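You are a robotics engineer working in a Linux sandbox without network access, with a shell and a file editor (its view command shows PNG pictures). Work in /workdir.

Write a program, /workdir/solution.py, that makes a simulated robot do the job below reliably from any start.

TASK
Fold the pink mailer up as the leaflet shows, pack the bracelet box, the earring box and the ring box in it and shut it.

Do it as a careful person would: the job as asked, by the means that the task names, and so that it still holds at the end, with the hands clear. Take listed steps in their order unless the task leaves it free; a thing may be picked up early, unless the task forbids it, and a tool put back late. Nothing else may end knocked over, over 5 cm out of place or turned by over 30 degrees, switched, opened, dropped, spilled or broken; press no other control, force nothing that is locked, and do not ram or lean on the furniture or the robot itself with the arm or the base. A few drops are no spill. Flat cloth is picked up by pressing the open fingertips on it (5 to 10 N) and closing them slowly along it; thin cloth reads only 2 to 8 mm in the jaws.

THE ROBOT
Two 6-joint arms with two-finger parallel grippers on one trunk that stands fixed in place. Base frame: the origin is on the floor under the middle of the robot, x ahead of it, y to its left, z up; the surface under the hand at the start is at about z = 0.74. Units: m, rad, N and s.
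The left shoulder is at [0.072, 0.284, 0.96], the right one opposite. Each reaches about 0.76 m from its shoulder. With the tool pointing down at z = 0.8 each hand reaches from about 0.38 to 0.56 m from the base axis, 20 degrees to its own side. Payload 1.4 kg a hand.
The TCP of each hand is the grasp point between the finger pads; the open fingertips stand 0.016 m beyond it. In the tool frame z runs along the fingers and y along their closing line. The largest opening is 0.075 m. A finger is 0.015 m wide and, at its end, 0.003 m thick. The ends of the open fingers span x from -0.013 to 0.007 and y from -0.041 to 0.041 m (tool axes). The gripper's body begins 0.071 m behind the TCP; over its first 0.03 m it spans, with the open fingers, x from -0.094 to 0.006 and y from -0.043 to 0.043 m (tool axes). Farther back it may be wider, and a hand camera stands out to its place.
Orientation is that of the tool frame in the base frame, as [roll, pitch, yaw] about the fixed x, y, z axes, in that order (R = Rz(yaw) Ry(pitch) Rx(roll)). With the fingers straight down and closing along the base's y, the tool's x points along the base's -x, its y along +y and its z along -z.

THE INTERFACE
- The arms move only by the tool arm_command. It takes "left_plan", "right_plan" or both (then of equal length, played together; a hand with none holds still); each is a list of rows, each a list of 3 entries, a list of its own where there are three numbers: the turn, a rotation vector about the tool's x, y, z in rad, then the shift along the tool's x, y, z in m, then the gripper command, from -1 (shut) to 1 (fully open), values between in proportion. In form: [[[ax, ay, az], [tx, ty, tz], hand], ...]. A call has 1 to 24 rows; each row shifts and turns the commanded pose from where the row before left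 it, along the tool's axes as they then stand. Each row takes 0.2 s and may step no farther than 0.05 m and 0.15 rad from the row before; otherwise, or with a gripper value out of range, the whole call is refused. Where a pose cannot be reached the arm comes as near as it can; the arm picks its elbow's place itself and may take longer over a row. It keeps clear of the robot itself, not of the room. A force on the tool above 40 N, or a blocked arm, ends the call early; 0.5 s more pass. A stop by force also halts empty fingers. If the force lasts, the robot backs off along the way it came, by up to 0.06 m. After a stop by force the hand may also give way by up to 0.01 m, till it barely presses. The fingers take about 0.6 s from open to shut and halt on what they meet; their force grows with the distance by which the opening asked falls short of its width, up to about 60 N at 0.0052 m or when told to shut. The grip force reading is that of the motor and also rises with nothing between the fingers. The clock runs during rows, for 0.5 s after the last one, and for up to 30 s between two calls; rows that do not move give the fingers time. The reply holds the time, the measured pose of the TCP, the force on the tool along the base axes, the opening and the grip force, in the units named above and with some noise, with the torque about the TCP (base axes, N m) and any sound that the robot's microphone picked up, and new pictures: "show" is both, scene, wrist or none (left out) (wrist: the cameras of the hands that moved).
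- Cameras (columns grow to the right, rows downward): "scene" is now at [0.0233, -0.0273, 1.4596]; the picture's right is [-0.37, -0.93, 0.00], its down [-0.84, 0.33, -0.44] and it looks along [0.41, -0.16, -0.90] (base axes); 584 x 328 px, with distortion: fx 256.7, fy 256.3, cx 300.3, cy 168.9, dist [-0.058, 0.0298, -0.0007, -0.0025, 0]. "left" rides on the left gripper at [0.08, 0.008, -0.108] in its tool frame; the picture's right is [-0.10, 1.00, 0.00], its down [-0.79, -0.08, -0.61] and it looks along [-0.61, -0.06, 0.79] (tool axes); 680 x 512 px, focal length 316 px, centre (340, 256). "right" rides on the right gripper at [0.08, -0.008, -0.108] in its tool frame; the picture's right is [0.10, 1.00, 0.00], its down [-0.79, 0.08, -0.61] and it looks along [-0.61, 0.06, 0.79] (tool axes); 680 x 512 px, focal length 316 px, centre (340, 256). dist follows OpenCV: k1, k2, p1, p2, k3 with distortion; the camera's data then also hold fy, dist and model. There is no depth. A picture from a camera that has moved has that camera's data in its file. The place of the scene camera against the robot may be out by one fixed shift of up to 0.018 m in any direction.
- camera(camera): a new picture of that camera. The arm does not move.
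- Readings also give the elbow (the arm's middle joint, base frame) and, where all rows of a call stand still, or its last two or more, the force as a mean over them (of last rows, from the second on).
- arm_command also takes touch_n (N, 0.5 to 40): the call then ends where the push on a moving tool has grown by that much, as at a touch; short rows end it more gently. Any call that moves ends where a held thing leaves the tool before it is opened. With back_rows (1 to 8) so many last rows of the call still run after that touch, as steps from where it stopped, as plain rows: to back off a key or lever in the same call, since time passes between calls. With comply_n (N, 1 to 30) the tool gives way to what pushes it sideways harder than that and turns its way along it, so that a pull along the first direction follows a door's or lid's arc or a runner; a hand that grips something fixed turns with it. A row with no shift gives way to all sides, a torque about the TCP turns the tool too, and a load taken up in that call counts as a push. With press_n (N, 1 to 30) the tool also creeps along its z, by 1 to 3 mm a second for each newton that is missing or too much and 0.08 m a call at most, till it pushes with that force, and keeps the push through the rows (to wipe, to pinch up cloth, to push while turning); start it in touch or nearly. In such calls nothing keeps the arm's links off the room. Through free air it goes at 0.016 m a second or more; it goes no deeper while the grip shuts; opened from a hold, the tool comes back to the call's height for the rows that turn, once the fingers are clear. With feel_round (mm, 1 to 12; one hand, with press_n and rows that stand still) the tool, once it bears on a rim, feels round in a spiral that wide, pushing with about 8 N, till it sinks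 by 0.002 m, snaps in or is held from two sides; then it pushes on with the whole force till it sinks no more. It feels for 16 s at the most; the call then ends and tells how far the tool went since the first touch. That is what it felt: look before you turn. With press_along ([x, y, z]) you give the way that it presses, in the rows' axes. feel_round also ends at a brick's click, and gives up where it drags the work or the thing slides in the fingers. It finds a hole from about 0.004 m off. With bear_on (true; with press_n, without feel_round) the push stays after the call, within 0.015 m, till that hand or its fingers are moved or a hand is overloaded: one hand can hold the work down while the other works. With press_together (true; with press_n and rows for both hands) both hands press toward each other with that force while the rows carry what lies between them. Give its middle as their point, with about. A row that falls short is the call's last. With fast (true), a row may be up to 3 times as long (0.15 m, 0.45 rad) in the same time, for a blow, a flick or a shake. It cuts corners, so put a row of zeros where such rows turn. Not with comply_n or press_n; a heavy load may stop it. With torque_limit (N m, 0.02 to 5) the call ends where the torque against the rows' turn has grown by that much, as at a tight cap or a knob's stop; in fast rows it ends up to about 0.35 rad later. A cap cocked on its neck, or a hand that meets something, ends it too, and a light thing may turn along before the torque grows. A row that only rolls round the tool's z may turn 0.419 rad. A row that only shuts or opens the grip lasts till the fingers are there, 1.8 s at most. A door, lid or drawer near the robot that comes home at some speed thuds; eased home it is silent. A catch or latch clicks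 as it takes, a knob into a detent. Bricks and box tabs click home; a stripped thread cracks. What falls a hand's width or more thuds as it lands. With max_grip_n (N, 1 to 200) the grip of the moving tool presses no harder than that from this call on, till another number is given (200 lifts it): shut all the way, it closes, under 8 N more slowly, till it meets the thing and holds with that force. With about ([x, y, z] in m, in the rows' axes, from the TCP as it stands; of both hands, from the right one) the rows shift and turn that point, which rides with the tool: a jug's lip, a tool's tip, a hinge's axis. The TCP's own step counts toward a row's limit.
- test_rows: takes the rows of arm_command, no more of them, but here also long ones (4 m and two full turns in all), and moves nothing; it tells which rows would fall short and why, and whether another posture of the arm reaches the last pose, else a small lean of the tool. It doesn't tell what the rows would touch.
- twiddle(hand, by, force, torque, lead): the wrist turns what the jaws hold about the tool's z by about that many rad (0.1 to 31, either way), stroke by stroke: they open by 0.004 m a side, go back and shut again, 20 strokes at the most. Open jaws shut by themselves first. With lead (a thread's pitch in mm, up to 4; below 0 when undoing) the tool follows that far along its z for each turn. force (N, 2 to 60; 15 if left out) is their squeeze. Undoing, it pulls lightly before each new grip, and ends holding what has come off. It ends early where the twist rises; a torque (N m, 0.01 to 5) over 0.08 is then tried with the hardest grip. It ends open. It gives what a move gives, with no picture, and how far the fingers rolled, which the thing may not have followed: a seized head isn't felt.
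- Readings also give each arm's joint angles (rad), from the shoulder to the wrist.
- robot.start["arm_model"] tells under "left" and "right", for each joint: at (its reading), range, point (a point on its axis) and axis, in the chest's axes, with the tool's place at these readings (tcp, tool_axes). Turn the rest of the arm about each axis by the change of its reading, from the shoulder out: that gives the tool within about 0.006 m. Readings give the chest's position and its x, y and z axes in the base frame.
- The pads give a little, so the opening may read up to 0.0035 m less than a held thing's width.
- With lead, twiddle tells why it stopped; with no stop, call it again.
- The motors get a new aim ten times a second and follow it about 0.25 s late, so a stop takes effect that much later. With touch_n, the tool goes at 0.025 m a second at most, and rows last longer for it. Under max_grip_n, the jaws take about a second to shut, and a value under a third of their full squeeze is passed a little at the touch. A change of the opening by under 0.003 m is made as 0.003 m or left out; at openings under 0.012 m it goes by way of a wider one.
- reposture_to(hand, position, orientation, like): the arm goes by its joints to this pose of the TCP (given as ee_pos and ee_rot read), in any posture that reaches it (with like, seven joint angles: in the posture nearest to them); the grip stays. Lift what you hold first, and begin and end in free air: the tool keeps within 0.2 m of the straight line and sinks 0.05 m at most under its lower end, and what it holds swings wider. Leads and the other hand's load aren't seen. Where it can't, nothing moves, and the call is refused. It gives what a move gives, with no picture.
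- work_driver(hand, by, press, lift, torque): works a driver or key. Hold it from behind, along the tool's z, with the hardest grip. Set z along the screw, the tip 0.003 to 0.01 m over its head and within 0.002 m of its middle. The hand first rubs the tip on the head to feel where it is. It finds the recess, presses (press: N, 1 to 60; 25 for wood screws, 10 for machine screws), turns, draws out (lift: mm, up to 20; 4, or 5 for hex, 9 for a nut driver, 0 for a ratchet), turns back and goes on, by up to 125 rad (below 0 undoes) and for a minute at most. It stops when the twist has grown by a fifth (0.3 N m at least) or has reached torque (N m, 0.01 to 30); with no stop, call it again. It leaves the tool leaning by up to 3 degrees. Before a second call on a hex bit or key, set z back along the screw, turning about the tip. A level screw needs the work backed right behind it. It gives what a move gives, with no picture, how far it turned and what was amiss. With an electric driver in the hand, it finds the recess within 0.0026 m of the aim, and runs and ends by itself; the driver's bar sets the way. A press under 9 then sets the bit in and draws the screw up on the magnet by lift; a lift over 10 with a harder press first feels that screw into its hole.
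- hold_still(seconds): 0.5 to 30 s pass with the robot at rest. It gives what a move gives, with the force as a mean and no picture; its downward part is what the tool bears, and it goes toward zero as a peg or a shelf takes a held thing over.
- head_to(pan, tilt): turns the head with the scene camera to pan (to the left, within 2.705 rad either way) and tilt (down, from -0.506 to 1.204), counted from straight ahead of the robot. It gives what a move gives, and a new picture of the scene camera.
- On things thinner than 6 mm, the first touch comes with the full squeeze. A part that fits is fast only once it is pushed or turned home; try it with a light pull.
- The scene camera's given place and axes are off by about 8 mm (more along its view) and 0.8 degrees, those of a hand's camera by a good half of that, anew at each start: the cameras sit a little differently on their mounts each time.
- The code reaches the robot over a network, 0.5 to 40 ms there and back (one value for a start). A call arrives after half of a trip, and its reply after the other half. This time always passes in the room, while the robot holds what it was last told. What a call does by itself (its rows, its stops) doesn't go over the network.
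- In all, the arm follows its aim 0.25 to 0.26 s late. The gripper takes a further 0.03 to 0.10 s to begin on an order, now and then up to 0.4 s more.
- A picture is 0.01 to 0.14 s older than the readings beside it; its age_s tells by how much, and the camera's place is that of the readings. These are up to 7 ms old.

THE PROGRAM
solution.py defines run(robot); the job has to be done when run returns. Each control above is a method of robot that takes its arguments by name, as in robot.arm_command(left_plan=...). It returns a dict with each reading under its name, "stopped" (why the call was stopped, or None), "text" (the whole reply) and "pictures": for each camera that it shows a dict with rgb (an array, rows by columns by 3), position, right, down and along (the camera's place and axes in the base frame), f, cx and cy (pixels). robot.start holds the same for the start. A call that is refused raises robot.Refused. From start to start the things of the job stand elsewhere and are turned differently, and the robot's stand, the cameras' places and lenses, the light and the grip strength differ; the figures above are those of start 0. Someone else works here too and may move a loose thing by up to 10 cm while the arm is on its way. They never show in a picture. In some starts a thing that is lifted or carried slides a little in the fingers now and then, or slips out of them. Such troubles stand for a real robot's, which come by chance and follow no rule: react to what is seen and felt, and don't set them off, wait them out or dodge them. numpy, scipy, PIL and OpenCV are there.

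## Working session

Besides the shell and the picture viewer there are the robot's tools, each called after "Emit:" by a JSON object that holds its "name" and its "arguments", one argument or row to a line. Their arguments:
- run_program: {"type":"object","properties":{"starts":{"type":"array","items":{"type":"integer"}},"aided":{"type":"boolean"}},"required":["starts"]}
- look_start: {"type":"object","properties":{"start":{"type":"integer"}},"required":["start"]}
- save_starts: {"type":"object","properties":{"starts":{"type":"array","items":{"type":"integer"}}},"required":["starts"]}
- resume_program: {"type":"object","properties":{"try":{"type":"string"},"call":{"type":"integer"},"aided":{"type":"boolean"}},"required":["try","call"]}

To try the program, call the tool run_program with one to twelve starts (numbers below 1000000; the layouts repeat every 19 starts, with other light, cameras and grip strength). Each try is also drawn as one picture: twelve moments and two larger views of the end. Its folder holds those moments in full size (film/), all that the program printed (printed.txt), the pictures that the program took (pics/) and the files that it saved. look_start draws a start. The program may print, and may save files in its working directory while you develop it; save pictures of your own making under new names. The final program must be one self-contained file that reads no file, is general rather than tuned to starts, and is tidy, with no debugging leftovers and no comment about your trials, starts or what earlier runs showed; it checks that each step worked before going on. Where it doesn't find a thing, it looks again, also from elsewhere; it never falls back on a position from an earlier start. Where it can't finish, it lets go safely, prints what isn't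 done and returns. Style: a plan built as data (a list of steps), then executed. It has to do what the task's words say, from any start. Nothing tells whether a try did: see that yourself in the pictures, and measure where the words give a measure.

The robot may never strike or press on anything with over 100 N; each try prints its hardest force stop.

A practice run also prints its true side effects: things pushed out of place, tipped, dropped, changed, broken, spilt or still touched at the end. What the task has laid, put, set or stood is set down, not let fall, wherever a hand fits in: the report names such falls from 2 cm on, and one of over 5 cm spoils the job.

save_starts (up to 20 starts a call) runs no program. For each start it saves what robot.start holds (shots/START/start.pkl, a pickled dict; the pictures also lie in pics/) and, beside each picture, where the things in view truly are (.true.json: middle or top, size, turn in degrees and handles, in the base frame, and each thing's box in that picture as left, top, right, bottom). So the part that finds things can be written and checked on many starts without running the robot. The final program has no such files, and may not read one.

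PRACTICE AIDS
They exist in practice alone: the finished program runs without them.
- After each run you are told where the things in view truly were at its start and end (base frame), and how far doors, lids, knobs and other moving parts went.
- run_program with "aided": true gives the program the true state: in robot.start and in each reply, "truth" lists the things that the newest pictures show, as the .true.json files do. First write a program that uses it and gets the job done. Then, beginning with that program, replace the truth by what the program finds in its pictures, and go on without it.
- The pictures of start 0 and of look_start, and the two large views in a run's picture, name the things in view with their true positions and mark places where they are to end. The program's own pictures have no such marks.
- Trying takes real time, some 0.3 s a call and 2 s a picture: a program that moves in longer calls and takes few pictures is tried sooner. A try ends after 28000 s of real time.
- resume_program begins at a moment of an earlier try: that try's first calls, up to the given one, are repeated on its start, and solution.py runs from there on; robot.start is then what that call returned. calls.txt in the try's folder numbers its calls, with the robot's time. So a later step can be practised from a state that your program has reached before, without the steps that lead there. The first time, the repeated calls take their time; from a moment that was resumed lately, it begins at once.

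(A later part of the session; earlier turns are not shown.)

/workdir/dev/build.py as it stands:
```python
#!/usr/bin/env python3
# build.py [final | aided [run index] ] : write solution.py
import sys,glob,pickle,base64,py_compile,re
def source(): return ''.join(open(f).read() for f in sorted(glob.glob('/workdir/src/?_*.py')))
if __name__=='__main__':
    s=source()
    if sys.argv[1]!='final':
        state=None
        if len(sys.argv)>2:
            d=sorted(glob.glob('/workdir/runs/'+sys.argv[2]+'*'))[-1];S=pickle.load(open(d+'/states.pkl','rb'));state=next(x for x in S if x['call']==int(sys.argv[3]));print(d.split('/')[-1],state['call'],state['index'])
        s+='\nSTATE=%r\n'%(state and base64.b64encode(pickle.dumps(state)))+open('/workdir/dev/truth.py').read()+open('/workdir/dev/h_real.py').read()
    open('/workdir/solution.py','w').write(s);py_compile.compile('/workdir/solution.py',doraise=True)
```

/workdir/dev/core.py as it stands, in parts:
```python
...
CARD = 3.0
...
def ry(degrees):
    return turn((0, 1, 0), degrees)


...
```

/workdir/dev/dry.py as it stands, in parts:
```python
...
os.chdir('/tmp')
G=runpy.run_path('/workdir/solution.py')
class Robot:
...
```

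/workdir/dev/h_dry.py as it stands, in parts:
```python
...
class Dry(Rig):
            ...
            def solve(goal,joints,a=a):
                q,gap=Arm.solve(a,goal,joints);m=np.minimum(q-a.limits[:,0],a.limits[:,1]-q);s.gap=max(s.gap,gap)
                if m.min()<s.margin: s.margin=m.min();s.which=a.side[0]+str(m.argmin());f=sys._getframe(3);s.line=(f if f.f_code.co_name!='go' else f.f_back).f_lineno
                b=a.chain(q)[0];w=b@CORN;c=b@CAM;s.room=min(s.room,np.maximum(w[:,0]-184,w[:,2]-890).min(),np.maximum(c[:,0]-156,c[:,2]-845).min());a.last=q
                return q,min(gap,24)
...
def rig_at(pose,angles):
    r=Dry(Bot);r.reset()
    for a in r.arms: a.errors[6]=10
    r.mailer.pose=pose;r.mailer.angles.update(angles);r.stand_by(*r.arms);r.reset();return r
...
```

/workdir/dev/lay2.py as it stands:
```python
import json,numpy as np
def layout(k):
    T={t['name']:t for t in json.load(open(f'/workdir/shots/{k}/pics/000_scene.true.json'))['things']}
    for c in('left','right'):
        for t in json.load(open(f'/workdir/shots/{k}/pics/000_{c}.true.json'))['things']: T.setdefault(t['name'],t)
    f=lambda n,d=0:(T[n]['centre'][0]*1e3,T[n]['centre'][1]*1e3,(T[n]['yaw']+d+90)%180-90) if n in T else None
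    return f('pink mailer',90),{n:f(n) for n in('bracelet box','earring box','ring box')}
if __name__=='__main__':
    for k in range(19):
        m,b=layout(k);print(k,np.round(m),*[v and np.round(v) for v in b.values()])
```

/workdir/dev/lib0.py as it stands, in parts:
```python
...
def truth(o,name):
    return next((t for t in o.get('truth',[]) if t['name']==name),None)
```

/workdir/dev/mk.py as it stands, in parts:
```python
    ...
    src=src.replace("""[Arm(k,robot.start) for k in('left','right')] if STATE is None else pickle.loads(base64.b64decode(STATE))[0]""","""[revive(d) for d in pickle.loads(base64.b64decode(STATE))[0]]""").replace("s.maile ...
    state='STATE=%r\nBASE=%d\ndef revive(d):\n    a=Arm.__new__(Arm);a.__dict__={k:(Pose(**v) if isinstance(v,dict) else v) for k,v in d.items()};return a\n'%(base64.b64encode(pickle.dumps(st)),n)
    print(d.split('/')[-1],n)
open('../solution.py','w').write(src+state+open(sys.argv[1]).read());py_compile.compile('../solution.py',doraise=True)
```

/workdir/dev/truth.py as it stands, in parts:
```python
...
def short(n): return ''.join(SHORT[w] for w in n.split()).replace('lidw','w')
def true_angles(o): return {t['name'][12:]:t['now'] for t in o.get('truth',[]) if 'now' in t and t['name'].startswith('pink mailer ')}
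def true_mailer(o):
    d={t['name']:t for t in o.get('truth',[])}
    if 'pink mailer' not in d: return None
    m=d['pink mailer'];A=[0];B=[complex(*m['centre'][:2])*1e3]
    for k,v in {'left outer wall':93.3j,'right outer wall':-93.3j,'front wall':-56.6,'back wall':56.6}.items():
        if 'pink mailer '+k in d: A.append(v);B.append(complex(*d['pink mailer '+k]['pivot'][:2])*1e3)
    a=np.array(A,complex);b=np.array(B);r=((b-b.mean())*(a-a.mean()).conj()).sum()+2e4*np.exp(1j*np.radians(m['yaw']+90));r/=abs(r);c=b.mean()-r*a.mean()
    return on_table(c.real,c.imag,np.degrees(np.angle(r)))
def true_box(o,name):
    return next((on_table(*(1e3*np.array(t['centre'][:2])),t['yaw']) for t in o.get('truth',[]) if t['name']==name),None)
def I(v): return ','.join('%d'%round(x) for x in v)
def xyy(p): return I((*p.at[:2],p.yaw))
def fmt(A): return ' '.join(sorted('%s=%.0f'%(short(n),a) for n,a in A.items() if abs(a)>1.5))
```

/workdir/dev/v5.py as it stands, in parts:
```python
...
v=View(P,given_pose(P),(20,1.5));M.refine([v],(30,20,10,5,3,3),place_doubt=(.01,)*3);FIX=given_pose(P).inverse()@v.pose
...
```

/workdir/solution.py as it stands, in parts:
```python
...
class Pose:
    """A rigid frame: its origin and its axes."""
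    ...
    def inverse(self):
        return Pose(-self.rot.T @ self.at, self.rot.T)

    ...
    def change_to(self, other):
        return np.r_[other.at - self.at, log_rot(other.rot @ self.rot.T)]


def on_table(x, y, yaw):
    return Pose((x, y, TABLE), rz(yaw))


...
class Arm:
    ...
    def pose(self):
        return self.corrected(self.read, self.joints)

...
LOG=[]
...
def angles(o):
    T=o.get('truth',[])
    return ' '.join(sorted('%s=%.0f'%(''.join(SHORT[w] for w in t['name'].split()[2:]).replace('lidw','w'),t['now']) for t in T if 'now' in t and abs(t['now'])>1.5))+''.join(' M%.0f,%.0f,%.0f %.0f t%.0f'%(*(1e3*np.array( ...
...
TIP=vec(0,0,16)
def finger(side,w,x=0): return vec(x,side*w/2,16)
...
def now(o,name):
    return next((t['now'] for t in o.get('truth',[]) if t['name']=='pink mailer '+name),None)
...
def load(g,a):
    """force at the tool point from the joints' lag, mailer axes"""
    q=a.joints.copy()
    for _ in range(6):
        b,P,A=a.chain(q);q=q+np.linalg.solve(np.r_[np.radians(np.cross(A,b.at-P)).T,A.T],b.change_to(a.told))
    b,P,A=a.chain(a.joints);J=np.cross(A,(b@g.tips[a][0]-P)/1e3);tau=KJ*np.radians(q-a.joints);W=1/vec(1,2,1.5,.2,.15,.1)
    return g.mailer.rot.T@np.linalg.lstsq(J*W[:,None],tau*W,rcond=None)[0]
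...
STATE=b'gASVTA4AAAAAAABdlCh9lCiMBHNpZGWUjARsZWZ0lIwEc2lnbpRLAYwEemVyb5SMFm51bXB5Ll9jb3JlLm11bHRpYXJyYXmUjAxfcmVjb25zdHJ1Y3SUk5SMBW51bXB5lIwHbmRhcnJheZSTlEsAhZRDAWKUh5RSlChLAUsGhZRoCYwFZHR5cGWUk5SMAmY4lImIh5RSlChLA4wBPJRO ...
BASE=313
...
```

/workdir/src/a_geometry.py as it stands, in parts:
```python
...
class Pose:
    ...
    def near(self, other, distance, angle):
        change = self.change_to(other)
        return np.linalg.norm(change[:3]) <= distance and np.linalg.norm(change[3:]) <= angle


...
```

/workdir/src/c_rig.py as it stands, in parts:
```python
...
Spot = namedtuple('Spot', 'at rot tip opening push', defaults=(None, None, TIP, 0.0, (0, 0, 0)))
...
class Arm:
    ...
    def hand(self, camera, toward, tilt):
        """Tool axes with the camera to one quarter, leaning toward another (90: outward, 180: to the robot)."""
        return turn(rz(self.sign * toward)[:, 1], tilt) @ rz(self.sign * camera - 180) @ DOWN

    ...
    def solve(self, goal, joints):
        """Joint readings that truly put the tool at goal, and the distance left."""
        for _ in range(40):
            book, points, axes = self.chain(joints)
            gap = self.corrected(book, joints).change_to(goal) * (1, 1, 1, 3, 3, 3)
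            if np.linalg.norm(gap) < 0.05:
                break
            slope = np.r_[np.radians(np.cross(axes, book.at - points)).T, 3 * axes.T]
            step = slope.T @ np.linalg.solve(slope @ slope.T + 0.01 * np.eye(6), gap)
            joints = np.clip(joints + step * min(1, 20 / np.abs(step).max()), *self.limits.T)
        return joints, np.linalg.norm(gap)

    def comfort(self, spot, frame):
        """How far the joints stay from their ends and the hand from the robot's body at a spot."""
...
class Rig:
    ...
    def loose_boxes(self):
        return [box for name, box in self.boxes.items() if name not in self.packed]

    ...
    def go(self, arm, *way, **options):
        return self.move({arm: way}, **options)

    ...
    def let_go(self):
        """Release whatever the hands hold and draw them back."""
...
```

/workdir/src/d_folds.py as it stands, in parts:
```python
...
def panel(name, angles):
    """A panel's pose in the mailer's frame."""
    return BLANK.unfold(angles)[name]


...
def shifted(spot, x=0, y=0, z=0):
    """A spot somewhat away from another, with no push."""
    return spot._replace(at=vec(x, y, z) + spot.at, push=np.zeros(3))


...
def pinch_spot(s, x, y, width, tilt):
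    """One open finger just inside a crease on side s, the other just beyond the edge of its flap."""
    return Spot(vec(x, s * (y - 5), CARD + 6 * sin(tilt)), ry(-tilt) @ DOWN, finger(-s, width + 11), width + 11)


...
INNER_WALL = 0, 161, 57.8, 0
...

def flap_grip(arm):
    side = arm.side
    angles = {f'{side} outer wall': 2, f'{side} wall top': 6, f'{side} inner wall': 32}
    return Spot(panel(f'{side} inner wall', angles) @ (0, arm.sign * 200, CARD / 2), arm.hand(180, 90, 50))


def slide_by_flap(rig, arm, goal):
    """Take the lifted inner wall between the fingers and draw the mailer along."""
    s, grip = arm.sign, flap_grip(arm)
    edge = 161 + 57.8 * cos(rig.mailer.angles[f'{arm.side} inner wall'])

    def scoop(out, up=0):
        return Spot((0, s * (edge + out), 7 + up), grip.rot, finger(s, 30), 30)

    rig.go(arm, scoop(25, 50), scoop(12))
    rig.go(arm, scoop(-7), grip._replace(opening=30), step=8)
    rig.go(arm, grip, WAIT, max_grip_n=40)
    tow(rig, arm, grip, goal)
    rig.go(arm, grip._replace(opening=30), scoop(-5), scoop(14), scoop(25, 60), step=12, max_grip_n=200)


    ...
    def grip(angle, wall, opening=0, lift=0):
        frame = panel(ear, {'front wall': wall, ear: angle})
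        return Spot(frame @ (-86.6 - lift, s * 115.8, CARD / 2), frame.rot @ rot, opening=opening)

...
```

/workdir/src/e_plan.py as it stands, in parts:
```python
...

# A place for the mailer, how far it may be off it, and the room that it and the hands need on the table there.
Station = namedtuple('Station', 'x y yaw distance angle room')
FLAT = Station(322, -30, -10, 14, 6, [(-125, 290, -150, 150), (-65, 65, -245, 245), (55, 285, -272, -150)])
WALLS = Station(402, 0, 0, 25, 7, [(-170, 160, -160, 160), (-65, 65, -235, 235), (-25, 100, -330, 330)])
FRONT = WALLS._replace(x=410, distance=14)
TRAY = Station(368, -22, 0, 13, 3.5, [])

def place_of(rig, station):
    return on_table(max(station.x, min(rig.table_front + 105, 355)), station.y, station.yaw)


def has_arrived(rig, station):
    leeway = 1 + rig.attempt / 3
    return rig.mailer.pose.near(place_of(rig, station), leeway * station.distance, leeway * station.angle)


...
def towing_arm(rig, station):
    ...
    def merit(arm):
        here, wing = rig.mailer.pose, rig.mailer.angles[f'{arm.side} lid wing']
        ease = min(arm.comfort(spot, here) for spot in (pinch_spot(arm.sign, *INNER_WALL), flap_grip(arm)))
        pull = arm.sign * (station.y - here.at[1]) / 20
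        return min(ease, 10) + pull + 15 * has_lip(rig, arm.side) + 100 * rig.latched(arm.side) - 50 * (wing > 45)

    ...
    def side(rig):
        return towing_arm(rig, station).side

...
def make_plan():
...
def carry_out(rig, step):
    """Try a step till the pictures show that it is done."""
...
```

```bash
cd /workdir; sed -n 1,80p dev/devlib.py; ls runs | tail -5; ls runs/066*; head -5 runs/066*/calls.txt; tail -3 runs/066*/calls.txt; cat dev/mont.py dev/v5.py; cat dev/h_dry.py
```

```text
# ================= development harness
import re, pickle, base64, sys, time
np.set_printoptions(precision=1,suppress=True,linewidth=200)
LOG=[]
STD=('time_s','_ee_','_wrist_force','_torque','_width','_grip_force','_joint angles','_elbow','chest','head pan','joints allow','still pressing','stops so far','mean force')
def extra(o): return ' | '.join(l[:130] for l in o['text'].split('\n') if not any(s in l.split(':')[0] for s in STD))
SHORT={'left':'L','right':'R','front':'f','back':'b','ear':'e','wall':'','outer':'o','inner':'i','top':'t','lid':'lid','wing':'w','tuck':'tuck','flap':''}
def angles(o):
    T=o.get('truth',[])
    return ' '.join(sorted('%s=%.0f'%(''.join(SHORT[w] for w in t['name'].split()[2:]).replace('lidw','w'),t['now']) for t in T if 'now' in t and abs(t['now'])>1.5))+''.join(' M%.0f,%.0f,%.0f %.0f t%.0f'%(*(1e3*np.array(t['centre'])),t['yaw']+90,t['tilt']) for t in T if t['name']=='pink mailer')
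KP={'left inner wall':(0,191.1),'right inner wall':(0,-191.1),'left wall top':(0,157.8),'right wall top':(0,-157.8),'left front ear':(-85.6,114.9),'right front ear':(-85.6,-114.9),'left back ear':(85.6,114.9),'right back ear':(85.6,-114.9),'front wall':(-86.5,0),'back wall':(87.3,0),'left outer wall':(0,124),'right outer wall':(0,-124)}
def true_mailer(o):
    d={t['name']:t for t in o['truth']}
    if 'pink mailer' not in d: return None
    m=d['pink mailer'];A=[0];B=[complex(*m['centre'][:2])*1e3]
    for k,v in {'left outer wall':93.3j,'right outer wall':-93.3j,'front wall':-56.6,'back wall':56.6}.items():
        if 'pink mailer '+k in d: A.append(v);B.append(complex(*d['pink mailer '+k]['pivot'][:2])*1e3)
    a=np.array(A,complex);b=np.array(B);r=((b-b.mean())*(a-a.mean()).conj()).sum()+2e4*np.exp(1j*np.radians(m['yaw']+90));r/=abs(r);c=b.mean()-r*a.mean()
    return on_table(c.real,c.imag,np.degrees(np.angle(r)))
def attitude(rot):
    axis=np.cross(-UP,rot[:,2]);lean=unit(axis)*np.degrees(np.arctan2(np.linalg.norm(axis),-rot[2,2]));x=exp_rot(-lean)@rot[:,0]
    return vec(*lean[:2],np.degrees(np.arctan2(-x[1],-x[0])))
def from_attitude(a): return exp_rot(vec(*a[:2],0))@rz(a[2])@DOWN
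class Rig:
    def __init__(s,robot):
        s.robot=robot; s.mailer=on_table(0,0,0); s.quiet=False; s.tips={}; s.aims={}; s.angle={}
        s.L,s.R=s.arms=[Arm(k,robot.start) for k in('left','right')] if STATE is None else pickle.loads(base64.b64decode(STATE))[0]
        s.local=robot.start.get('local')
        if s.local: s.mailer=true_mailer(robot.start)
        if STATE is not None:
            s.mailer=pickle.loads(base64.b64decode(STATE))[1]
            for a in s.arms: a.take(robot.start)
    def call(s,name,after=None,**kw):
        o=getattr(s.robot,name)(**kw)
        if 'left_ee_pos' in o:
            for a in s.arms: a.take(o)
        if after: after(o)
        s.angle.update({t['name'][12:]:t['now'] for t in o.get('truth',[]) if 'now' in t and o.get('pictures')})
        d={k:v for k,v in o.items() if k not in('pictures','arm_model')}
        d['cams']={c:{a:b for a,b in p.items() if a!='rgb'} for c,p in o.get('pictures',{}).items()}
        LOG.append(d); s.save(); return o
    def save(s):
        if s.local: return
        LOG[-1]['state']=[{k:(dict(at=v.at,rot=v.rot) if isinstance(v,Pose) else v) for k,v in a.__dict__.items()} for a in s.arms],dict(at=s.mailer.at,rot=s.mailer.rot)
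        pickle.dump(LOG,open('log.pkl','wb'))
    def poses(s,ways,step,twist):
        """way: list of (point in mailer frame, rot in mailer frame, tool point, opening, force)"""
        out={a:[] for a in ways};Q={a:a.joints for a in ways};OP={a:a.opening for a in ways}
        for a in ways: s.aims.setdefault(a,(a.corrected(a.told,a.joints),np.zeros(3)))
        for j in range(max(map(len,ways.values()))):
            seg={};n=1
            for arm,way in ways.items():
                w=way[j] if j<len(way) else None
                if w is None: continue
                cur,f0=s.aims[arm];p,rot,tp,o2=w[:4]; f=s.mailer.rot@np.array(w[4],float) if len(w)>4 else np.zeros(3); tp=np.array(tp,float); OP[arm]=OP[arm] if o2 is None else o2
                rot=cur.rot if rot is None else s.mailer.rot@rot
                p0=cur@tp; p=p0 if p is None else s.mailer@p; a=attitude(rot)-attitude(cur.rot);seg[arm]=cur,f0,f,tp,p0,p,a
                n=int(max(n,np.ceil((np.linalg.norm(p-p0)+np.radians(np.linalg.norm(a))*np.linalg.norm(tp))/step-1e-3),np.ceil((np.linalg.norm(a))/twist-1e-3),np.ceil(np.linalg.norm(f-f0)/6)))
            for arm in ways:
                if arm not in seg: out[arm]+=[(out[arm][-1][0] if out[arm] else arm.told,OP[arm])]*n;continue
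                cur,f0,f,tp,p0,p,a=seg[arm]
                for i in range(1,n+1):
                    R=from_attitude(attitude(cur.rot)+a*i/n); g=Pose(p0+(p-p0)*i/n-R@tp,R)
                    q,e=arm.solve(g,Q[arm]);Q[arm]=q
                    if e>1: print('   IK miss',arm.side,round(e),q,j);assert e<25
                    _,P,A=arm.chain(q);dq=np.degrees(np.cross(A,(g@tp-P)/1e3)@(f0+(f-f0)*i/n)/KJ)
                    out[arm].append((arm.chain(q+dq)[0],OP[arm]))
                s.aims[arm]=g,f; s.tips[arm]=(tp,s.mailer.inverse()@p)
        return out
    def move(s,ways,step=30,twist=7,show=None,tag='',**kw):
        P=s.poses(ways,step,twist);aims={a:s.aims[a] for a in ways};n=len(next(iter(P.values())))
        nxt=0
        while nxt<n:
            i=nxt;nxt=i+24;args=dict(kw)
            for a in P:
                rows=[]
                for pose,op in P[a][i:i+24]:
                    d=a.told.inverse()@pose; rows.append([np.radians(log_rot(d.rot)).tolist(),(d.at/1e3).tolist(),float(op/37.5-1)]); a.told,a.opening=pose,op
                args[a.side+'_plan']=rows
062_start13
063_start13
064_start13
065_start13
066_start13
calls.txt
film
film.png
log.pkl
pics
printed.txt
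solution.py
1 2.6 s arm_command
2 5.8 s arm_command
3 8.1 s arm_command
4 11.5 s arm_command
5 14.0 s arm_command
343 731.8 s camera
344 741.4 s hold_still
345 741.4 s camera
import sys,glob
from PIL import Image, ImageDraw
# usage: mont.py run cols scale name1 name2 ...   (wrist pictures are turned 180 deg)
run=sorted(glob.glob('/workdir/runs/'+sys.argv[1]+'*'))[-1]; cols=int(sys.argv[2]); sc=float(sys.argv[3])
fs=[]
for n in sys.argv[4:]: fs+=sorted(glob.glob(run+'/pics/'+n+'*.png'))
ims=[]
for f in fs:
    im=Image.open(f).convert('RGB')
    if 'scene' not in f: im=im.rotate(180)
    im=im.resize((int(im.width*sc),int(im.height*sc)),Image.LANCZOS)
    ImageDraw.Draw(im).text((3,3),f.split('/')[-1][:-4],fill=(255,255,0)); ims.append(im)
W=max(i.width for i in ims);H=max(i.height for i in ims)
out=Image.new('RGB',(W*min(cols,len(ims)),H*((len(ims)+cols-1)//cols)))
for k,i in enumerate(ims): out.paste(i,((k%cols)*W,(k//cols)*H))
out.save('/tmp/a.png'); print(out.size)
from v3 import *
def truth_pose(T):
    d={t['name']:t for t in T}
    m=d['pink mailer'];A=[0];B=[complex(*m['centre'][:2])*1e3]
    for k,v in {'left outer wall':93.3j,'right outer wall':-93.3j,'front wall':-56.6,'back wall':56.6}.items():
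        if 'pink mailer '+k in d: A.append(v);B.append(complex(*d['pink mailer '+k]['pivot'][:2])*1e3)
    a=np.array(A,complex);b=np.array(B);r=((b-b.mean())*(a-a.mean()).conj()).sum()+2e4*np.exp(1j*np.radians(m['yaw']+90));r/=abs(r);c=b.mean()-r*a.mean()
    return on_table(c.real,c.imag,np.degrees(np.angle(r)))
def pic(f):
    d=json.load(open(f+'.json'));d['rgb']=cv2.imread(f+'.png')[...,::-1].copy();return d
st=pickle.load(open('/workdir/shots/13/start.pkl','rb'));P=st['pictures']['scene'];M,_=mk();M.pose=truth_pose(json.load(open('/workdir/shots/13/pics/000_scene.true.json'))['things'])
v=View(P,given_pose(P),(20,1.5));M.refine([v],(30,20,10,5,3,3),place_doubt=(.01,)*3);FIX=given_pose(P).inverse()@v.pose
def views(l):
    out=[]
    for c,f in l['files'].items():
        p=pic(f)
        if c=='scene': out.append(View(p,given_pose(p)@FIX,(1,.1)))
        else:
            a=revive(l['state'][0][c=='right']);q=a.camera(a.pose);out.append(View(p,Pose(q.at,q.rot),(1.5,.3)))
        out[-1].rgb=p['rgb']
    return out
def draw(M,V):
    ims=[]
    for v in V:
        im=v.rgb[...,::-1].copy();k=1
        e=M.edges(v,list(M.unfold(M.angles,M.pose).values()));px=e.pixels
        if im.shape[0]<400: im=cv2.resize(im[80:250,190:430],None,fx=2,fy=2,interpolation=cv2.INTER_CUBIC);px=(px-(189.5,79.5))*2
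        ok=M.contrast(v,e,2)[0].max(1)>.5
        for p,o,k in zip(px,e.open,ok): cv2.circle(im,tuple(np.clip(p,-99,999).astype(int)),1,((0,255,0) if o else (255,255,0)) if k else (255,0,0),-1)
        ims.append(cv2.resize(im if im.shape[0]<400 else im[::-1,::-1],(452,340)))
    return np.hstack(ims)
if __name__=='__main__':
  ims=[]
  for r,k in((43,250),(58,286),(61,296),(62,335),(63,342)):
    L=load('%03d'%r);l=L[k];V=views(l);M,_=mk();G=truth_pose(l['truth']);A={}
    for j in sorted(L):
        if j<=k: A.update({t['name'][12:]:t['now'] for t in L[j].get('truth',[]) if 'now' in t and L[j]['cams']})
    now={t['name'][12:]:t['now'] for t in l['truth'] if 'now' in t};rng=np.random.default_rng(r);t0=time.time()
    M.angles.update({n:a+rng.normal()*4 for n,a in A.items()});M.pose=G.nudged(vec(20,-25,0,0,0,6));f=M.search(V[[i for i,c in enumerate(l['files']) if c=='scene'][0]],150,np.arange(-20,21,5.))
    M.refine(V,(14,10,7,5,3,2),{n:5 for n in M.angles});s,mi=M.agreement(V)
    print(r,k,'%.2f'%f,err(M.pose,G),'ag %.2f'%(s/(s+mi)),' '.join('%s %.0f%+.0f'%(''.join(w[0] for w in n.split()),a,M.angles[n]-a) for n,a in now.items()),'%.1fs'%(time.time()-t0));ims.append(draw(M,V))
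  cv2.imwrite('/tmp/a.png',np.vstack(ims[:4]))
#!/usr/bin/env python3
import sys,os,time,pickle,numpy as np
import build,lay2
G={'__name__':'sol'};exec(compile(build.source()+open('/workdir/dev/truth.py').read(),'sol','exec'),G);globals().update({k:v for k,v in G.items() if k[0]!='_'})
class Bot:
    start=pickle.load(open('/workdir/shots/13/start.pkl','rb'))
    class Refused(Exception): pass
CORN=np.array([(x,y,z) for x in(-94,6) for y in(-47,47) for z in(-85,-62)]+[(0,0,16)],float)
CAM=np.array([(x,y,z) for x in(-21,21) for y in(-21,21) for z in(-21,21)],float)@ry(-37).T+(88,0,-118)
class Dry(Rig):
    def reset(s): s.gap=0;s.margin=99;s.room=99;s.which=''
    def call(s,name,**k): return dict(stopped=None,text='',pictures={})
    def approach(s,arm,spot): s.go(arm,spot)
    def move(s,ways,frame=None,step=30,twist=7,**k):
        for a in ways:
            def solve(goal,joints,a=a):
                q,gap=Arm.solve(a,goal,joints);m=np.minimum(q-a.limits[:,0],a.limits[:,1]-q);s.gap=max(s.gap,gap)
                if m.min()<s.margin: s.margin=m.min();s.which=a.side[0]+str(m.argmin());f=sys._getframe(3);s.line=(f if f.f_code.co_name!='go' else f.f_back).f_lineno
                b=a.chain(q)[0];w=b@CORN;c=b@CAM;s.room=min(s.room,np.maximum(w[:,0]-184,w[:,2]-890).min(),np.maximum(c[:,0]-156,c[:,2]-845).min());a.last=q
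                return q,min(gap,24)
            a.solve=solve;a.last=a.joints
        rows,aims=s.interpolate(ways,frame or s.mailer.pose,max(step,25),max(twist,7))
        for a in ways:
            del a.solve;a.told,a.opening=rows[a][-1];a.read=a.told;a.joints=a.last;a.aim=aims[a];a.width=60
def rig_at(pose,angles):
    r=Dry(Bot);r.reset()
    for a in r.arms: a.errors[6]=10
    r.mailer.pose=pose;r.mailer.angles.update(angles);r.stand_by(*r.arms);r.reset();return r
G['press']=lambda rig,arm,spot,force:(rig.go(arm,spot),spot.at-5*UP)[1]
A0={};A1={'right inner wall':18,'left inner wall':18,'right lid wing':16};A2={**A1,'front wall':22};A3={**A2,'back wall':74,'lid':-14};A4={**A3,'front wall':83}
A5={**A4,**finished_side('right'),'back wall':86};A6={**A5,**finished_side('left')};A7={**A6,'right lid wing':92,'tuck flap':58}
STEPS={'lipR':(lambda r:lift_inner_wall(r,'right'),A0,0),'lipL':(lambda r:lift_inner_wall(r,'left'),A0,0),'wing':(lift_wing,A0,0),'crease':(crease_front_wall,A1,0),'back':(raise_back_wall,A2,0),
 'towL':(lambda r:slide_by_flap(r,r.left,r.mailer.pose),A1,0),'towR':(lambda r:slide_by_flap(r,r.right,r.mailer.pose),A1,0),
 'front':(raise_front_wall,A3,1),'Rbe':(lambda r:fold_back_ear(r,'right'),A4,1),'Lbe':(lambda r:fold_back_ear(r,'left'),A4,1),'Rfe':(lambda r:fold_front_ear(r,'right'),A4,1),'Lfe':(lambda r:fold_front_ear(r,'left'),A4,1),
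 'sideR':(lambda r:roll_side(r,'right'),A4,1),'sideL':(lambda r:roll_side(r,'left'),A5,1),'Rw':(crease_right_wing,A6,2),'tuck':(crease_tuck_flap,A6,2),'shut':(shut_lid,A7,2)}
def trial(name,x,y,yaw):
    f,A,_=STEPS[name];r=rig_at(on_table(x,y,yaw),A);f(r);return '%3s%4.0f%s%4.0f @%d'%('g%d'%r.gap if r.gap>1 else '',r.margin,r.which,r.room,r.line)
if __name__=='__main__':
    group=int(sys.argv[1]);poses=eval(sys.argv[2]);names=[n for n in STEPS if STEPS[n][2]==group] if group>=0 else sys.argv[3].split()
    print(' '*14+''.join('%14s'%n for n in names))
    for p in poses: print('%14s'%I(p)+''.join(' '+trial(n,*p) for n in names),flush=True)
```

```bash
cd /workdir/dev; cat > h_real.py <<'EOF'
# ---- aided harness
LAST=99;RESCUE=True
OUT=open('dev.txt','w');LOG=[];STATES=[]
def say(*a): print(*a,file=OUT,flush=True)
STD=('time_s','_ee_','_wrist_force','_torque','_width','_grip_force','_joint angles','_elbow','chest','head pan','joints allow','still pressing','stops so far','mean force')
def extra(o): return ' | '.join(l[:110] for l in o['text'].split('\n') if not any(s in l.split(':')[0] for s in STD))
def plain(v):
    if isinstance(v,Pose): return ('Pose',v.at,v.rot)
    if type(v) is tuple: return ('tuple',*map(plain,v))
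    return v
def alive(v):
    if type(v) is tuple: return Pose(v[1],v[2]) if v[0]=='Pose' else tuple(map(alive,v[1:]))
    return v
def caller():
    f=sys._getframe(2)
    while f.f_code.co_name in('go','move','call','dwell','resync','bear','overbend','<listcomp>','load','stand_by','look_from'): f=f.f_back
    return f.f_code.co_name
class Dev(Rig):
    n=0;frame=Pose();truth={};o={};index=0;time=0;A={}
    def state(s,full=True):
        return dict(call=s.n,index=s.index,arms=[{k:plain(v) for k,v in a.__dict__.items()} for a in s.arms],things={t.name:(plain(t.pose),dict(t.angles)) for t in(s.mailer,*s.boxes.values())},
            rig={k:plain(set(v) if isinstance(v,set) else v) for k,v in ((k,getattr(s,k)) for k in('scene_mount','table_front','loose','packed','clicks','frame')+('bare_table',)*full)})
    def restore(s,d):
        s.n=d['call'];s.index=d['index']
        for a,x in zip(s.arms,d['arms']): a.__dict__.update({k:alive(v) for k,v in x.items()})
        for t in(s.mailer,*s.boxes.values()): t.pose,t.angles=alive(d['things'][t.name][0]),d['things'][t.name][1]
        s.__dict__.update({k:alive(v) for k,v in d['rig'].items()})
    def call(s,name,**k):
        o=super().call(name,**k);s.n+=1;s.time=o.get('time_s',s.time)
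        if o.get('pictures') and o.get('truth'): s.o=o;s.A={**s.A,**true_angles(o)}
        d={a:b for a,b in o.items() if a not in('pictures','arm_model')};d.update(n=s.n,name=name,by=caller(),cams=list(o.get('pictures') or()))
        if d['cams']: d['state']=s.state(False)
        LOG.append(d);M=s.mailer.pose or BASE;arms=[a for a in s.arms if a.side+'_plan' in k or k.get('hand')==a.side]
        say('    %d %.0fs %s %s'%(s.n,s.time,d['by'],name[:4] if name!='arm_command' else ''),*['%s(%s) F(%s) w%.0f'%(a.side[0],I(M.inverse()@(a.pose@TIP)),I(a.force),a.width) for a in arms],'+'.join(c[0] for c in d['cams']),extra(o))
        return o
    def compare(s,tag,rescue=True):
        T=true_mailer(s.o);now=true_angles(s.o)
        if T is None: return say('  ',tag,'M',xyy(s.mailer.pose),fmt(s.mailer.angles))
        e=(s.frame@T).change_to(s.mailer.pose)[[0,1,5]];bad={n:a for n,a in now.items() if abs(a-s.mailer.angles[n])>10}
        say('  ',tag,'#%d'%s.n,'M',xyy(T),'err',e,' '.join('%s=%.0f%s'%(short(n),a,'%+.0f'%(s.mailer.angles[n]-a) if abs(s.mailer.angles[n]-a)>2.5 else '') for n,a in sorted(now.items()) if max(abs(a),abs(s.mailer.angles[n]))>2.5),'OFF'*(bool(bad) or np.abs(e).max()>6))
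        if rescue and RESCUE:
            if np.abs(e).max()>6: s.mailer.pose=s.frame@T
            s.mailer.angles.update(bad)
    def boxes_off(s,boxes):
        for b in boxes:
            T=true_box(s.o,b.name)
            if T is None or b.pose is None: say('     ',b.name,b.pose and xyy(b.pose),T and xyy(T));continue
            e=(s.frame@T).change_to(b.pose)[[0,1,5]];e[2]=(e[2]+45)%90-45
            if len(boxes)==1 or np.abs(e[:2]).max()>14: say('     ',b.name,xyy(T),'in mailer',xyy((true_mailer(s.o) or BASE).inverse()@T),'err',e)
    def survey(s,expected=None):
        t=time.process_time()
        try: views=super().survey(expected)
        except Trouble as x:
            say('   SURVEY FAILED',x)
            if not(RESCUE and true_mailer(s.o)): raise
            views=None
        s.compare('survey %.0fs'%(time.process_time()-t));s.boxes_off(s.loose_boxes());s.save();return views
    def approach(s,arm,spot): super().approach(arm,spot);s.compare('approach')
    def save(s):
        STATES.append(s.state());pickle.dump(STATES,open('states.pkl','wb'));pickle.dump(LOG,open('log.pkl','wb'))
_look_at=look_at
def look_at(rig,arm,box,spot,frame):
    try: _look_at(rig,arm,box,spot,frame)
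    finally: rig.boxes_off([box])
def logged(step):
    def action(rig):
        say('%4.0fs #%d [%d] %s (try %d)'%(rig.time,rig.n,rig.index,step.name,rig.attempt))
        try: step.action(rig)
        except Trouble as t: say('   TROUBLE',t);raise
        if step.action is get_bearings:
            T=true_mailer(rig.o)
            if T: rig.frame=rig.mailer.pose@T.inverse();say('   frame',T.change_to(rig.mailer.pose)[[0,1,5]])
            say('   front',rig.table_front,'L',rig.left.errors,'R',rig.right.errors)
    return step._replace(action=action,needs=[logged(x) for x in step.needs])
def run(robot):
    rig=Dev(robot)
    if STATE: rig.restore(pickle.loads(base64.b64decode(STATE)))
    first=rig.index
    try:
        for rig.index,step in enumerate(make_plan()):
            if first<=rig.index<=LAST: carry_out(rig,logged(step))
        print('done')
    except Trouble as t: say('STOPPED',t);print('STOPPED',t);rig.let_go()
    except Exception: say(traceback.format_exc());print('CRASH')
    rig.save();say('end %.0fs'%rig.time)
EOF
cat > build.py <<'EOF'
#!/usr/bin/env python3
# build.py final | aided [run=NNN call=N] [LAST=..] [RESCUE=..] : write solution.py
import sys,glob,pickle,base64,py_compile,re,zlib
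def source(): return ''.join(open(f).read() for f in sorted(glob.glob('/workdir/src/?_*.py')))
if __name__=='__main__':
    s=source();kw=dict(a.split('=',1) for a in sys.argv[2:])
    if sys.argv[1]!='final':
        state=None
        if 'run' in kw:
            d=sorted(glob.glob('/workdir/runs/'+kw.pop('run')+'*'))[-1];S=pickle.load(open(d+'/states.pkl','rb'));c=int(kw.pop('call'));state=next(x for x in S if x['call']==c)
            if 'index' in kw: state['index']=int(kw.pop('index'))
            print(d.split('/')[-1],state['call'],state['index'])
        s+='\nSTATE=%r\n'%(state and base64.b64encode(zlib.compress(pickle.dumps(state))))+open('/workdir/dev/truth.py').read()+open('/workdir/dev/h_real.py').read().replace('base64.b64decode(STATE)','__import__("zlib").decompress(base64.b64decode(STATE))')
        s+=''.join('%s=%s\n'%x for x in kw.items())
    open('/workdir/solution.py','w').write(s);py_compile.compile('/workdir/solution.py',doraise=True)
EOF
cat > t4.py <<'EOF'
from h_dry import *
import lay2
for k,side in((3,'right'),(9,'right'),(17,'left'),(3,'left'),(9,'left'),(17,'right')):
    m,b=lay2.layout(k);r=rig_at(on_table(*m),A1);arm=r.arm(side);s=arm.sign;grip=flap_grip(arm);edge=161+57.8*cos(18)
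    scoop=lambda out,up=0:Spot((0, s * (edge + out), 7 + up), grip.rot, finger(s, 30), 30)
    out=[]
    for sp in(pinch_spot(s,*INNER_WALL),grip,scoop(25,50),scoop(12)):
        rot=r.mailer.pose.rot@sp.rot;q,g=arm.solve(Pose(r.mailer.pose@sp.at-rot@sp.tip,rot),arm.joints);out.append('%d[%s]g%d'%(arm.comfort(sp,r.mailer.pose),I(q),g))
    print(k,side,I(m),*out)
EOF
python3 t4.py
```

```text
3 right 363,-55,23 46[12,46,92,41,90,-11]g0 4[-5,70,56,83,47,-40]g0 -79[-9,77,31,88,50,-45]g79 -8[-8,77,44,88,49,-43]g8
9 right 367,22,31 36[23,56,72,51,90,-8]g0 -56[7,91,10,88,45,-34]g56 -63[3,86,11,88,47,-38]g63 -81[4,86,22,86,47,-38]g83
17 left 325,25,-35 45[20,47,89,43,90,-15]g0 -24[4,77,41,88,49,-44]g24 -120[0,79,22,88,51,-46]g120 -89[1,93,9,88,50,-46]g89
3 left 363,-55,23 32[32,28,125,26,90,55]g0 -7[9,25,160,-39,50,45]g0 13[-1,7,162,-13,45,32]g0 -18[2,28,162,-38,46,37]g0
9 left 367,22,31 19[21,20,139,21,90,52]g0 -10[-10,21,167,-33,44,31]g0 10[-24,2,164,4,40,11]g0 -21[-19,25,167,-26,41,18]g0
17 right 325,25,-35 0[38,17,144,18,90,73]g0 -90[16,42,175,-88,61,62]g65 -131[-3,-47,175,8,49,44]g83 -94[4,63,175,-88,53,52]g53
```

```bash
cd /workdir; python3 - <<'EOF'
import re
def sub(f,a,b,n=1):
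    s=open(f).read();assert s.count(a)>=1,(f,a);open(f,'w').write(s.replace(a,b) if n==0 else s.replace(a,b,n))
f='src/c_rig.py'
sub(f,'''            step = slope.T @ np.linalg.solve(slope @ slope.T + 0.01 * np.eye(6), gap)
            joints = np.clip(joints + step * min(1, 20 / np.abs(step).max()), *self.limits.T)
''','''            for _ in range(2):
                step = slope.T @ np.linalg.solve(slope @ slope.T + (0.01 + size / 200) * np.eye(6), gap)
                slope = slope * (np.clip(joints + step / 1e3, *self.limits.T) != joints)
            joints = np.clip(joints + step * 20 / max(20, *np.abs(step)), *self.limits.T)
''')
sub(f,'''            if np.linalg.norm(gap) < 0.05:
                break
''','''            size = np.linalg.norm(gap)
            if size < 0.05:
                break
''')
sub(f,"return joints, np.linalg.norm(gap)","return joints, size")
f='src/d_folds.py'
sub(f,'''def flap_grip(arm):
    side = arm.side
    angles = {f'{side} outer wall': 2, f'{side} wall top': 6, f'{side} inner wall': 32}
    return Spot(panel(f'{side} inner wall', angles) @ (0, arm.sign * 200, CARD / 2), arm.hand(180, 90, 50))
''','''def flap_grip(rig, arm, goal):
    """How much at ease an arm is at best in towing the mailer by its lifted inner wall, and that grip."""
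    side, grips = arm.side, []
    angles = {f'{side} outer wall': 2, f'{side} wall top': 6, f'{side} inner wall': 32}
    for swing in (0, -15, 15, 30):
        grip = Spot(panel(f'{side} inner wall', angles) @ (0, arm.sign * 200, CARD / 2),
                    arm.hand(180, 90, 50) @ ry(-swing))
        ease = min(arm.comfort(spot, pose) for spot in (grip, shifted(grip, 0, arm.sign * 25, -10))
                   for pose in (rig.mailer.pose, goal))
        grips.append((min(ease, 10) - abs(swing) / 10, grip))
    return max(grips, key=lambda grip: grip[0])
''')
sub(f,"s, grip = arm.sign, flap_grip(arm)","s, (_, grip) = arm.sign, flap_grip(rig, arm, goal)")
sub(f,"rig.go(arm, scoop(25, 50), scoop(12))","rig.go(arm, scoop(12, 50), scoop(12))")
sub(f,"scoop(14), scoop(25, 60), step=12","scoop(14), scoop(14, 60), step=12")
f='src/e_plan.py'
sub(f,'''        ease = min(arm.comfort(spot, here) for spot in (pinch_spot(arm.sign, *INNER_WALL), flap_grip(arm)))
''','''        ease = min(arm.comfort(pinch_spot(arm.sign, *INNER_WALL), here), flap_grip(rig, arm, place_of(rig, station))[0])
''')
sub(f,"return min(ease, 10) + pull","return ease + pull")
sub(f,'''# A place for the mailer, how far it may be off it, and the room that it and the hands need on the table there.
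Station = namedtuple('Station', 'x y yaw distance angle room')
FLAT = Station(322, -30, -10, 14, 6,''','''# A place for the mailer, how far off it may be in x, y and yaw, and the room that it and the hands need there.
Station = namedtuple('Station', 'x y yaw leeway room')
FLAT = Station(322, -30, -10, (14, 25, 6),''')
sub(f,"WALLS = Station(402, 0, 0, 25, 7,","WALLS = Station(402, 0, 0, (22, 25, 7),")
sub(f,"FRONT = WALLS._replace(x=410, distance=14)","FRONT = WALLS._replace(x=410, leeway=(14, 25, 7))")
sub(f,"TRAY = Station(368, -22, 0, 13, 3.5, [])","TRAY = Station(368, -22, 0, (12, 14, 3.5), [])")
sub(f,'''    leeway = 1 + rig.attempt / 3
    return rig.mailer.pose.near(place_of(rig, station), leeway * station.distance, leeway * station.angle)
''','''    gaps = rig.mailer.pose.change_to(place_of(rig, station))[[0, 1, 5]]
    return all(np.abs(gaps) / station.leeway <= 1 + rig.attempt / 3)
''')
EOF
cd dev; cat > t4.py <<'EOF'
from h_dry import *
import lay2
for k in range(19):
    m,b=lay2.layout(k);r=rig_at(on_table(*m),A1);r.table_front=250 if k in(2,3,4,6,11,12,13,18) else 185;out=[];t=time.time()
    for arm in r.arms:
        e,g=flap_grip(r,arm,place_of(r,FLAT));out.append('%s %4d pinch %4d z(%s)'%(arm.side[0],e,arm.comfort(pinch_spot(arm.sign,*INNER_WALL),r.mailer.pose),I(100*g.rot[:,2])))
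    print(k,I(m),*out,'%.1fs'%(time.time()-t))
EOF
python3 t4.py
```

```text
0 290,-159,-19 l   10 pinch   43 z(0,-77,-64) r   -6 pinch   10 z(-26,74,-62) 0.1s
1 341,-65,-21 l   10 pinch   44 z(0,-77,-64) r   -3 pinch   14 z(-26,74,-62) 0.2s
2 464,28,27 l   10 pinch   55 z(0,-77,-64) r   -8 pinch   -3 z(50,66,-56) 0.3s
3 363,-55,23 l    8 pinch   32 z(-26,-74,-62) r    8 pinch   46 z(26,74,-62) 0.2s
4 443,-67,-15 l   10 pinch   27 z(0,-77,-64) r   10 pinch   54 z(0,77,-64) 0.2s
5 308,-196,16 l   -6 pinch   10 z(-26,-74,-62) r   -1 pinch   57 z(0,77,-64) 0.2s
6 369,-6,17 l   10 pinch   49 z(0,-77,-64) r   10 pinch   46 z(0,77,-64) 0.2s
7 356,71,-17 l   10 pinch   51 z(0,-77,-64) r    8 pinch   40 z(-26,74,-62) 0.2s
8 277,-49,-10 l   10 pinch   46 z(0,-77,-64) r   -6 pinch   10 z(-26,74,-62) 0.1s
9 367,22,31 l   -6 pinch   19 z(-26,-74,-62) r  -14 pinch   36 z(0,77,-64) 0.3s
10 395,-130,22 l   10 pinch   52 z(0,-77,-64) r  -24 pinch   43 z(26,74,-62) 0.2s
11 450,103,-3 l   10 pinch   43 z(0,-77,-64) r   10 pinch   37 z(0,77,-64) 0.2s
12 420,-23,15 l   10 pinch   54 z(0,-77,-64) r    8 pinch   39 z(26,74,-62) 0.2s
13 421,5,-7 l   10 pinch   43 z(0,-77,-64) r   10 pinch   51 z(0,77,-64) 0.1s
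14 262,-155,6 l    0 pinch   10 z(-26,-74,-62) r    8 pinch   17 z(-26,74,-62) 0.1s
15 319,62,16 l    0 pinch   10 z(-26,-74,-62) r    8 pinch   50 z(-26,74,-62) 0.1s
16 258,-134,14 l   -6 pinch   10 z(-26,-74,-62) r    5 pinch   41 z(-26,74,-62) 0.2s
17 325,25,-35 l    8 pinch   45 z(26,-74,-62) r  -23 pinch    0 z(-26,74,-62) 0.3s
18 380,-184,-33 l    8 pinch  -20 z(26,-74,-62) r   -6 pinch   28 z(-26,74,-62) 0.2s
```

```bash
cd /workdir/dev; cat > t5.py <<'EOF'
from h_dry import *
import lay2
for k,side in((9,'right'),(10,'right'),(5,'right'),(9,'left'),(16,'left'),(0,'right')):
  m,b=lay2.layout(k);r=rig_at(on_table(*m),A1);arm=r.arm(side);s=arm.sign;r.table_front=185
  for sw in(-15,0,15,30):
    grip=Spot(panel(f'{side} inner wall', {f'{side} outer wall': 2, f'{side} wall top': 6, f'{side} inner wall': 32}) @ (0, arm.sign * 200, CARD / 2),arm.hand(180, 90, 50) @ ry(-sw));out=[]
    for P in(r.mailer.pose,place_of(r,FLAT)):
      for sp in(grip,shifted(grip,0,s*25,-10)):
        rot=P.rot@sp.rot;q,g=arm.solve(Pose(P@sp.at-rot@sp.tip,rot),arm.joints);out.append('%d[%s]g%d'%(arm.comfort(sp,P),I(q),g))
    print(k,side,I(m),sw,*out)
EOF
python3 t5.py
```

```text
9 right 367,22,31 -15 -43[10,78,37,88,52,-33]g43 -49[7,80,35,88,53,-34]g49 40[-11,40,122,41,43,-19]g0 37[-16,44,120,45,45,-25]g0
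9 right 367,22,31 0 -8[7,79,35,88,45,-33]g8 -14[4,81,32,88,46,-34]g14 7[-15,29,140,16,40,-8]g0 3[-21,33,137,22,41,-16]g0
9 right 367,22,31 15 29[4,62,68,58,39,-25]g0 23[1,68,60,64,39,-29]g0 -18[-17,21,158,-14,40,7]g0 -22[-24,25,154,-6,39,-4]g0
9 right 367,22,31 30 32[2,49,96,22,34,-9]g0 32[-1,54,90,28,34,-14]g0 -34[-17,27,175,-59,44,23]g0 -38[-27,28,171,-48,39,11]g0
10 right 395,-130,22 -15 -49[-10,73,46,88,59,-44]g49 -56[-12,75,43,88,61,-45]g56 40[-11,40,122,41,43,-19]g0 38[-16,44,120,45,45,-25]g0
10 right 395,-130,22 0 -19[-14,74,45,88,51,-44]g19 -27[-16,77,41,88,52,-45]g27 7[-15,29,140,16,40,-8]g0 3[-21,33,137,22,41,-16]g0
10 right 395,-130,22 15 10[-18,68,58,77,43,-43]g0 3[-20,76,45,85,44,-46]g0 -18[-17,21,158,-14,40,7]g0 -22[-24,25,154,-6,39,-4]g0
10 right 395,-130,22 30 32[-21,55,85,49,34,-34]g0 32[-24,61,76,55,35,-38]g0 -34[-17,27,175,-59,44,23]g0 -38[-27,28,171,-48,39,11]g0
5 right 308,-196,16 -15 -17[-23,66,67,88,66,-55]g17 -24[-26,68,63,88,67,-56]g24 40[-11,40,122,41,43,-19]g0 38[-16,44,120,45,45,-25]g0
5 right 308,-196,16 0 3[-29,63,72,84,57,-57]g0 -1[-31,68,64,88,58,-59]g1 7[-15,29,140,16,40,-8]g0 3[-21,33,137,22,41,-16]g0
5 right 308,-196,16 15 17[-34,55,87,70,48,-56]g0 13[-36,60,79,75,49,-58]g0 -18[-17,21,158,-14,40,7]g0 -22[-24,25,154,-6,39,-4]g0
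5 right 308,-196,16 30 33[-39,48,102,55,38,-53]g0 28[-41,53,94,60,39,-57]g0 -34[-17,27,175,-59,44,23]g0 -38[-27,28,171,-48,39,11]g0
9 left 367,22,31 -15 4[-11,28,150,0,38,14]g0 -5[-17,31,149,6,39,3]g0 24[5,56,88,63,44,-24]g0 21[1,59,85,66,46,-28]g0
9 left 367,22,31 0 -10[-10,21,167,-33,44,31]g0 -20[-18,24,167,-27,42,20]g0 38[2,43,110,36,41,-12]g0 39[-2,46,107,40,41,-18]g0
9 left 367,22,31 15 -51[-6,23,175,-54,53,42]g19 -61[-18,29,175,-52,46,29]g19 37[0,33,130,5,39,2]g0 36[-5,36,127,10,39,-5]g0
9 left 367,22,31 30 -104[7,15,175,-52,73,54]g54 -119[-20,55,175,-88,45,35]g56 26[-1,29,149,-32,42,19]g0 29[-6,32,146,-27,39,12]g0
16 left 258,-134,14 -15 4[28,29,155,-30,44,46]g0 -5[23,31,157,-29,42,39]g0 24[5,56,88,63,44,-24]g0 21[1,59,85,66,46,-28]g0
16 left 258,-134,14 0 -10[34,27,168,-58,59,60]g0 -20[29,32,171,-63,56,55]g0 38[2,43,110,36,41,-12]g0 39[-2,46,107,40,41,-18]g0
16 left 258,-134,14 15 -37[47,32,175,-78,81,71]g6 -60[39,39,175,-81,73,65]g19 37[0,33,130,5,39,2]g0 36[-5,36,127,10,39,-5]g0
16 left 258,-134,14 30 -72[67,35,175,-81,114,85]g15 -99[68,44,175,-88,116,86]g32 26[-1,29,149,-32,42,19]g0 29[-6,32,146,-27,39,12]g0
0 right 290,-159,-19 -15 4[-43,43,121,57,55,-44]g0 -5[-48,47,117,59,58,-48]g0 40[-11,40,122,41,43,-19]g0 38[-16,44,120,45,45,-25]g0
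0 right 290,-159,-19 0 -10[-50,35,133,44,49,-44]g0 -20[-55,39,128,48,52,-49]g0 7[-15,29,140,16,40,-8]g0 3[-21,33,137,22,41,-16]g0
0 right 290,-159,-19 15 -31[-58,28,145,31,43,-43]g0 -41[-64,33,139,36,45,-49]g0 -18[-17,21,158,-14,40,7]g0 -22[-24,25,154,-6,39,-4]g0
0 right 290,-159,-19 30 -56[-68,24,156,17,35,-43]g0 -66[-73,30,149,24,37,-51]g0 -34[-17,27,175,-59,44,23]g0 -38[-27,28,171,-48,39,11]g0
```

```bash
cd /workdir/dev; cat all.sh; ./build.py aided LAST=1; (./all.sh "3 4 9 11 17 5" first=1 last=2 > /tmp/loc.txt 2>&1 &)
```

```text
#!/bin/bash
# all.sh "layouts" args...
L=$1; shift
for k in $L; do echo $k; done | xargs -P2 -I{} sh -c 'f=185; case {} in 2|3|4|6|11|12|13|18) f=250;; esac; ./h_local.py layout={} front=$f '"$*"' > /tmp/all_{}.txt 2>&1'
for k in $L; do echo "== $k"; cat /tmp/all_$k.txt; done
```

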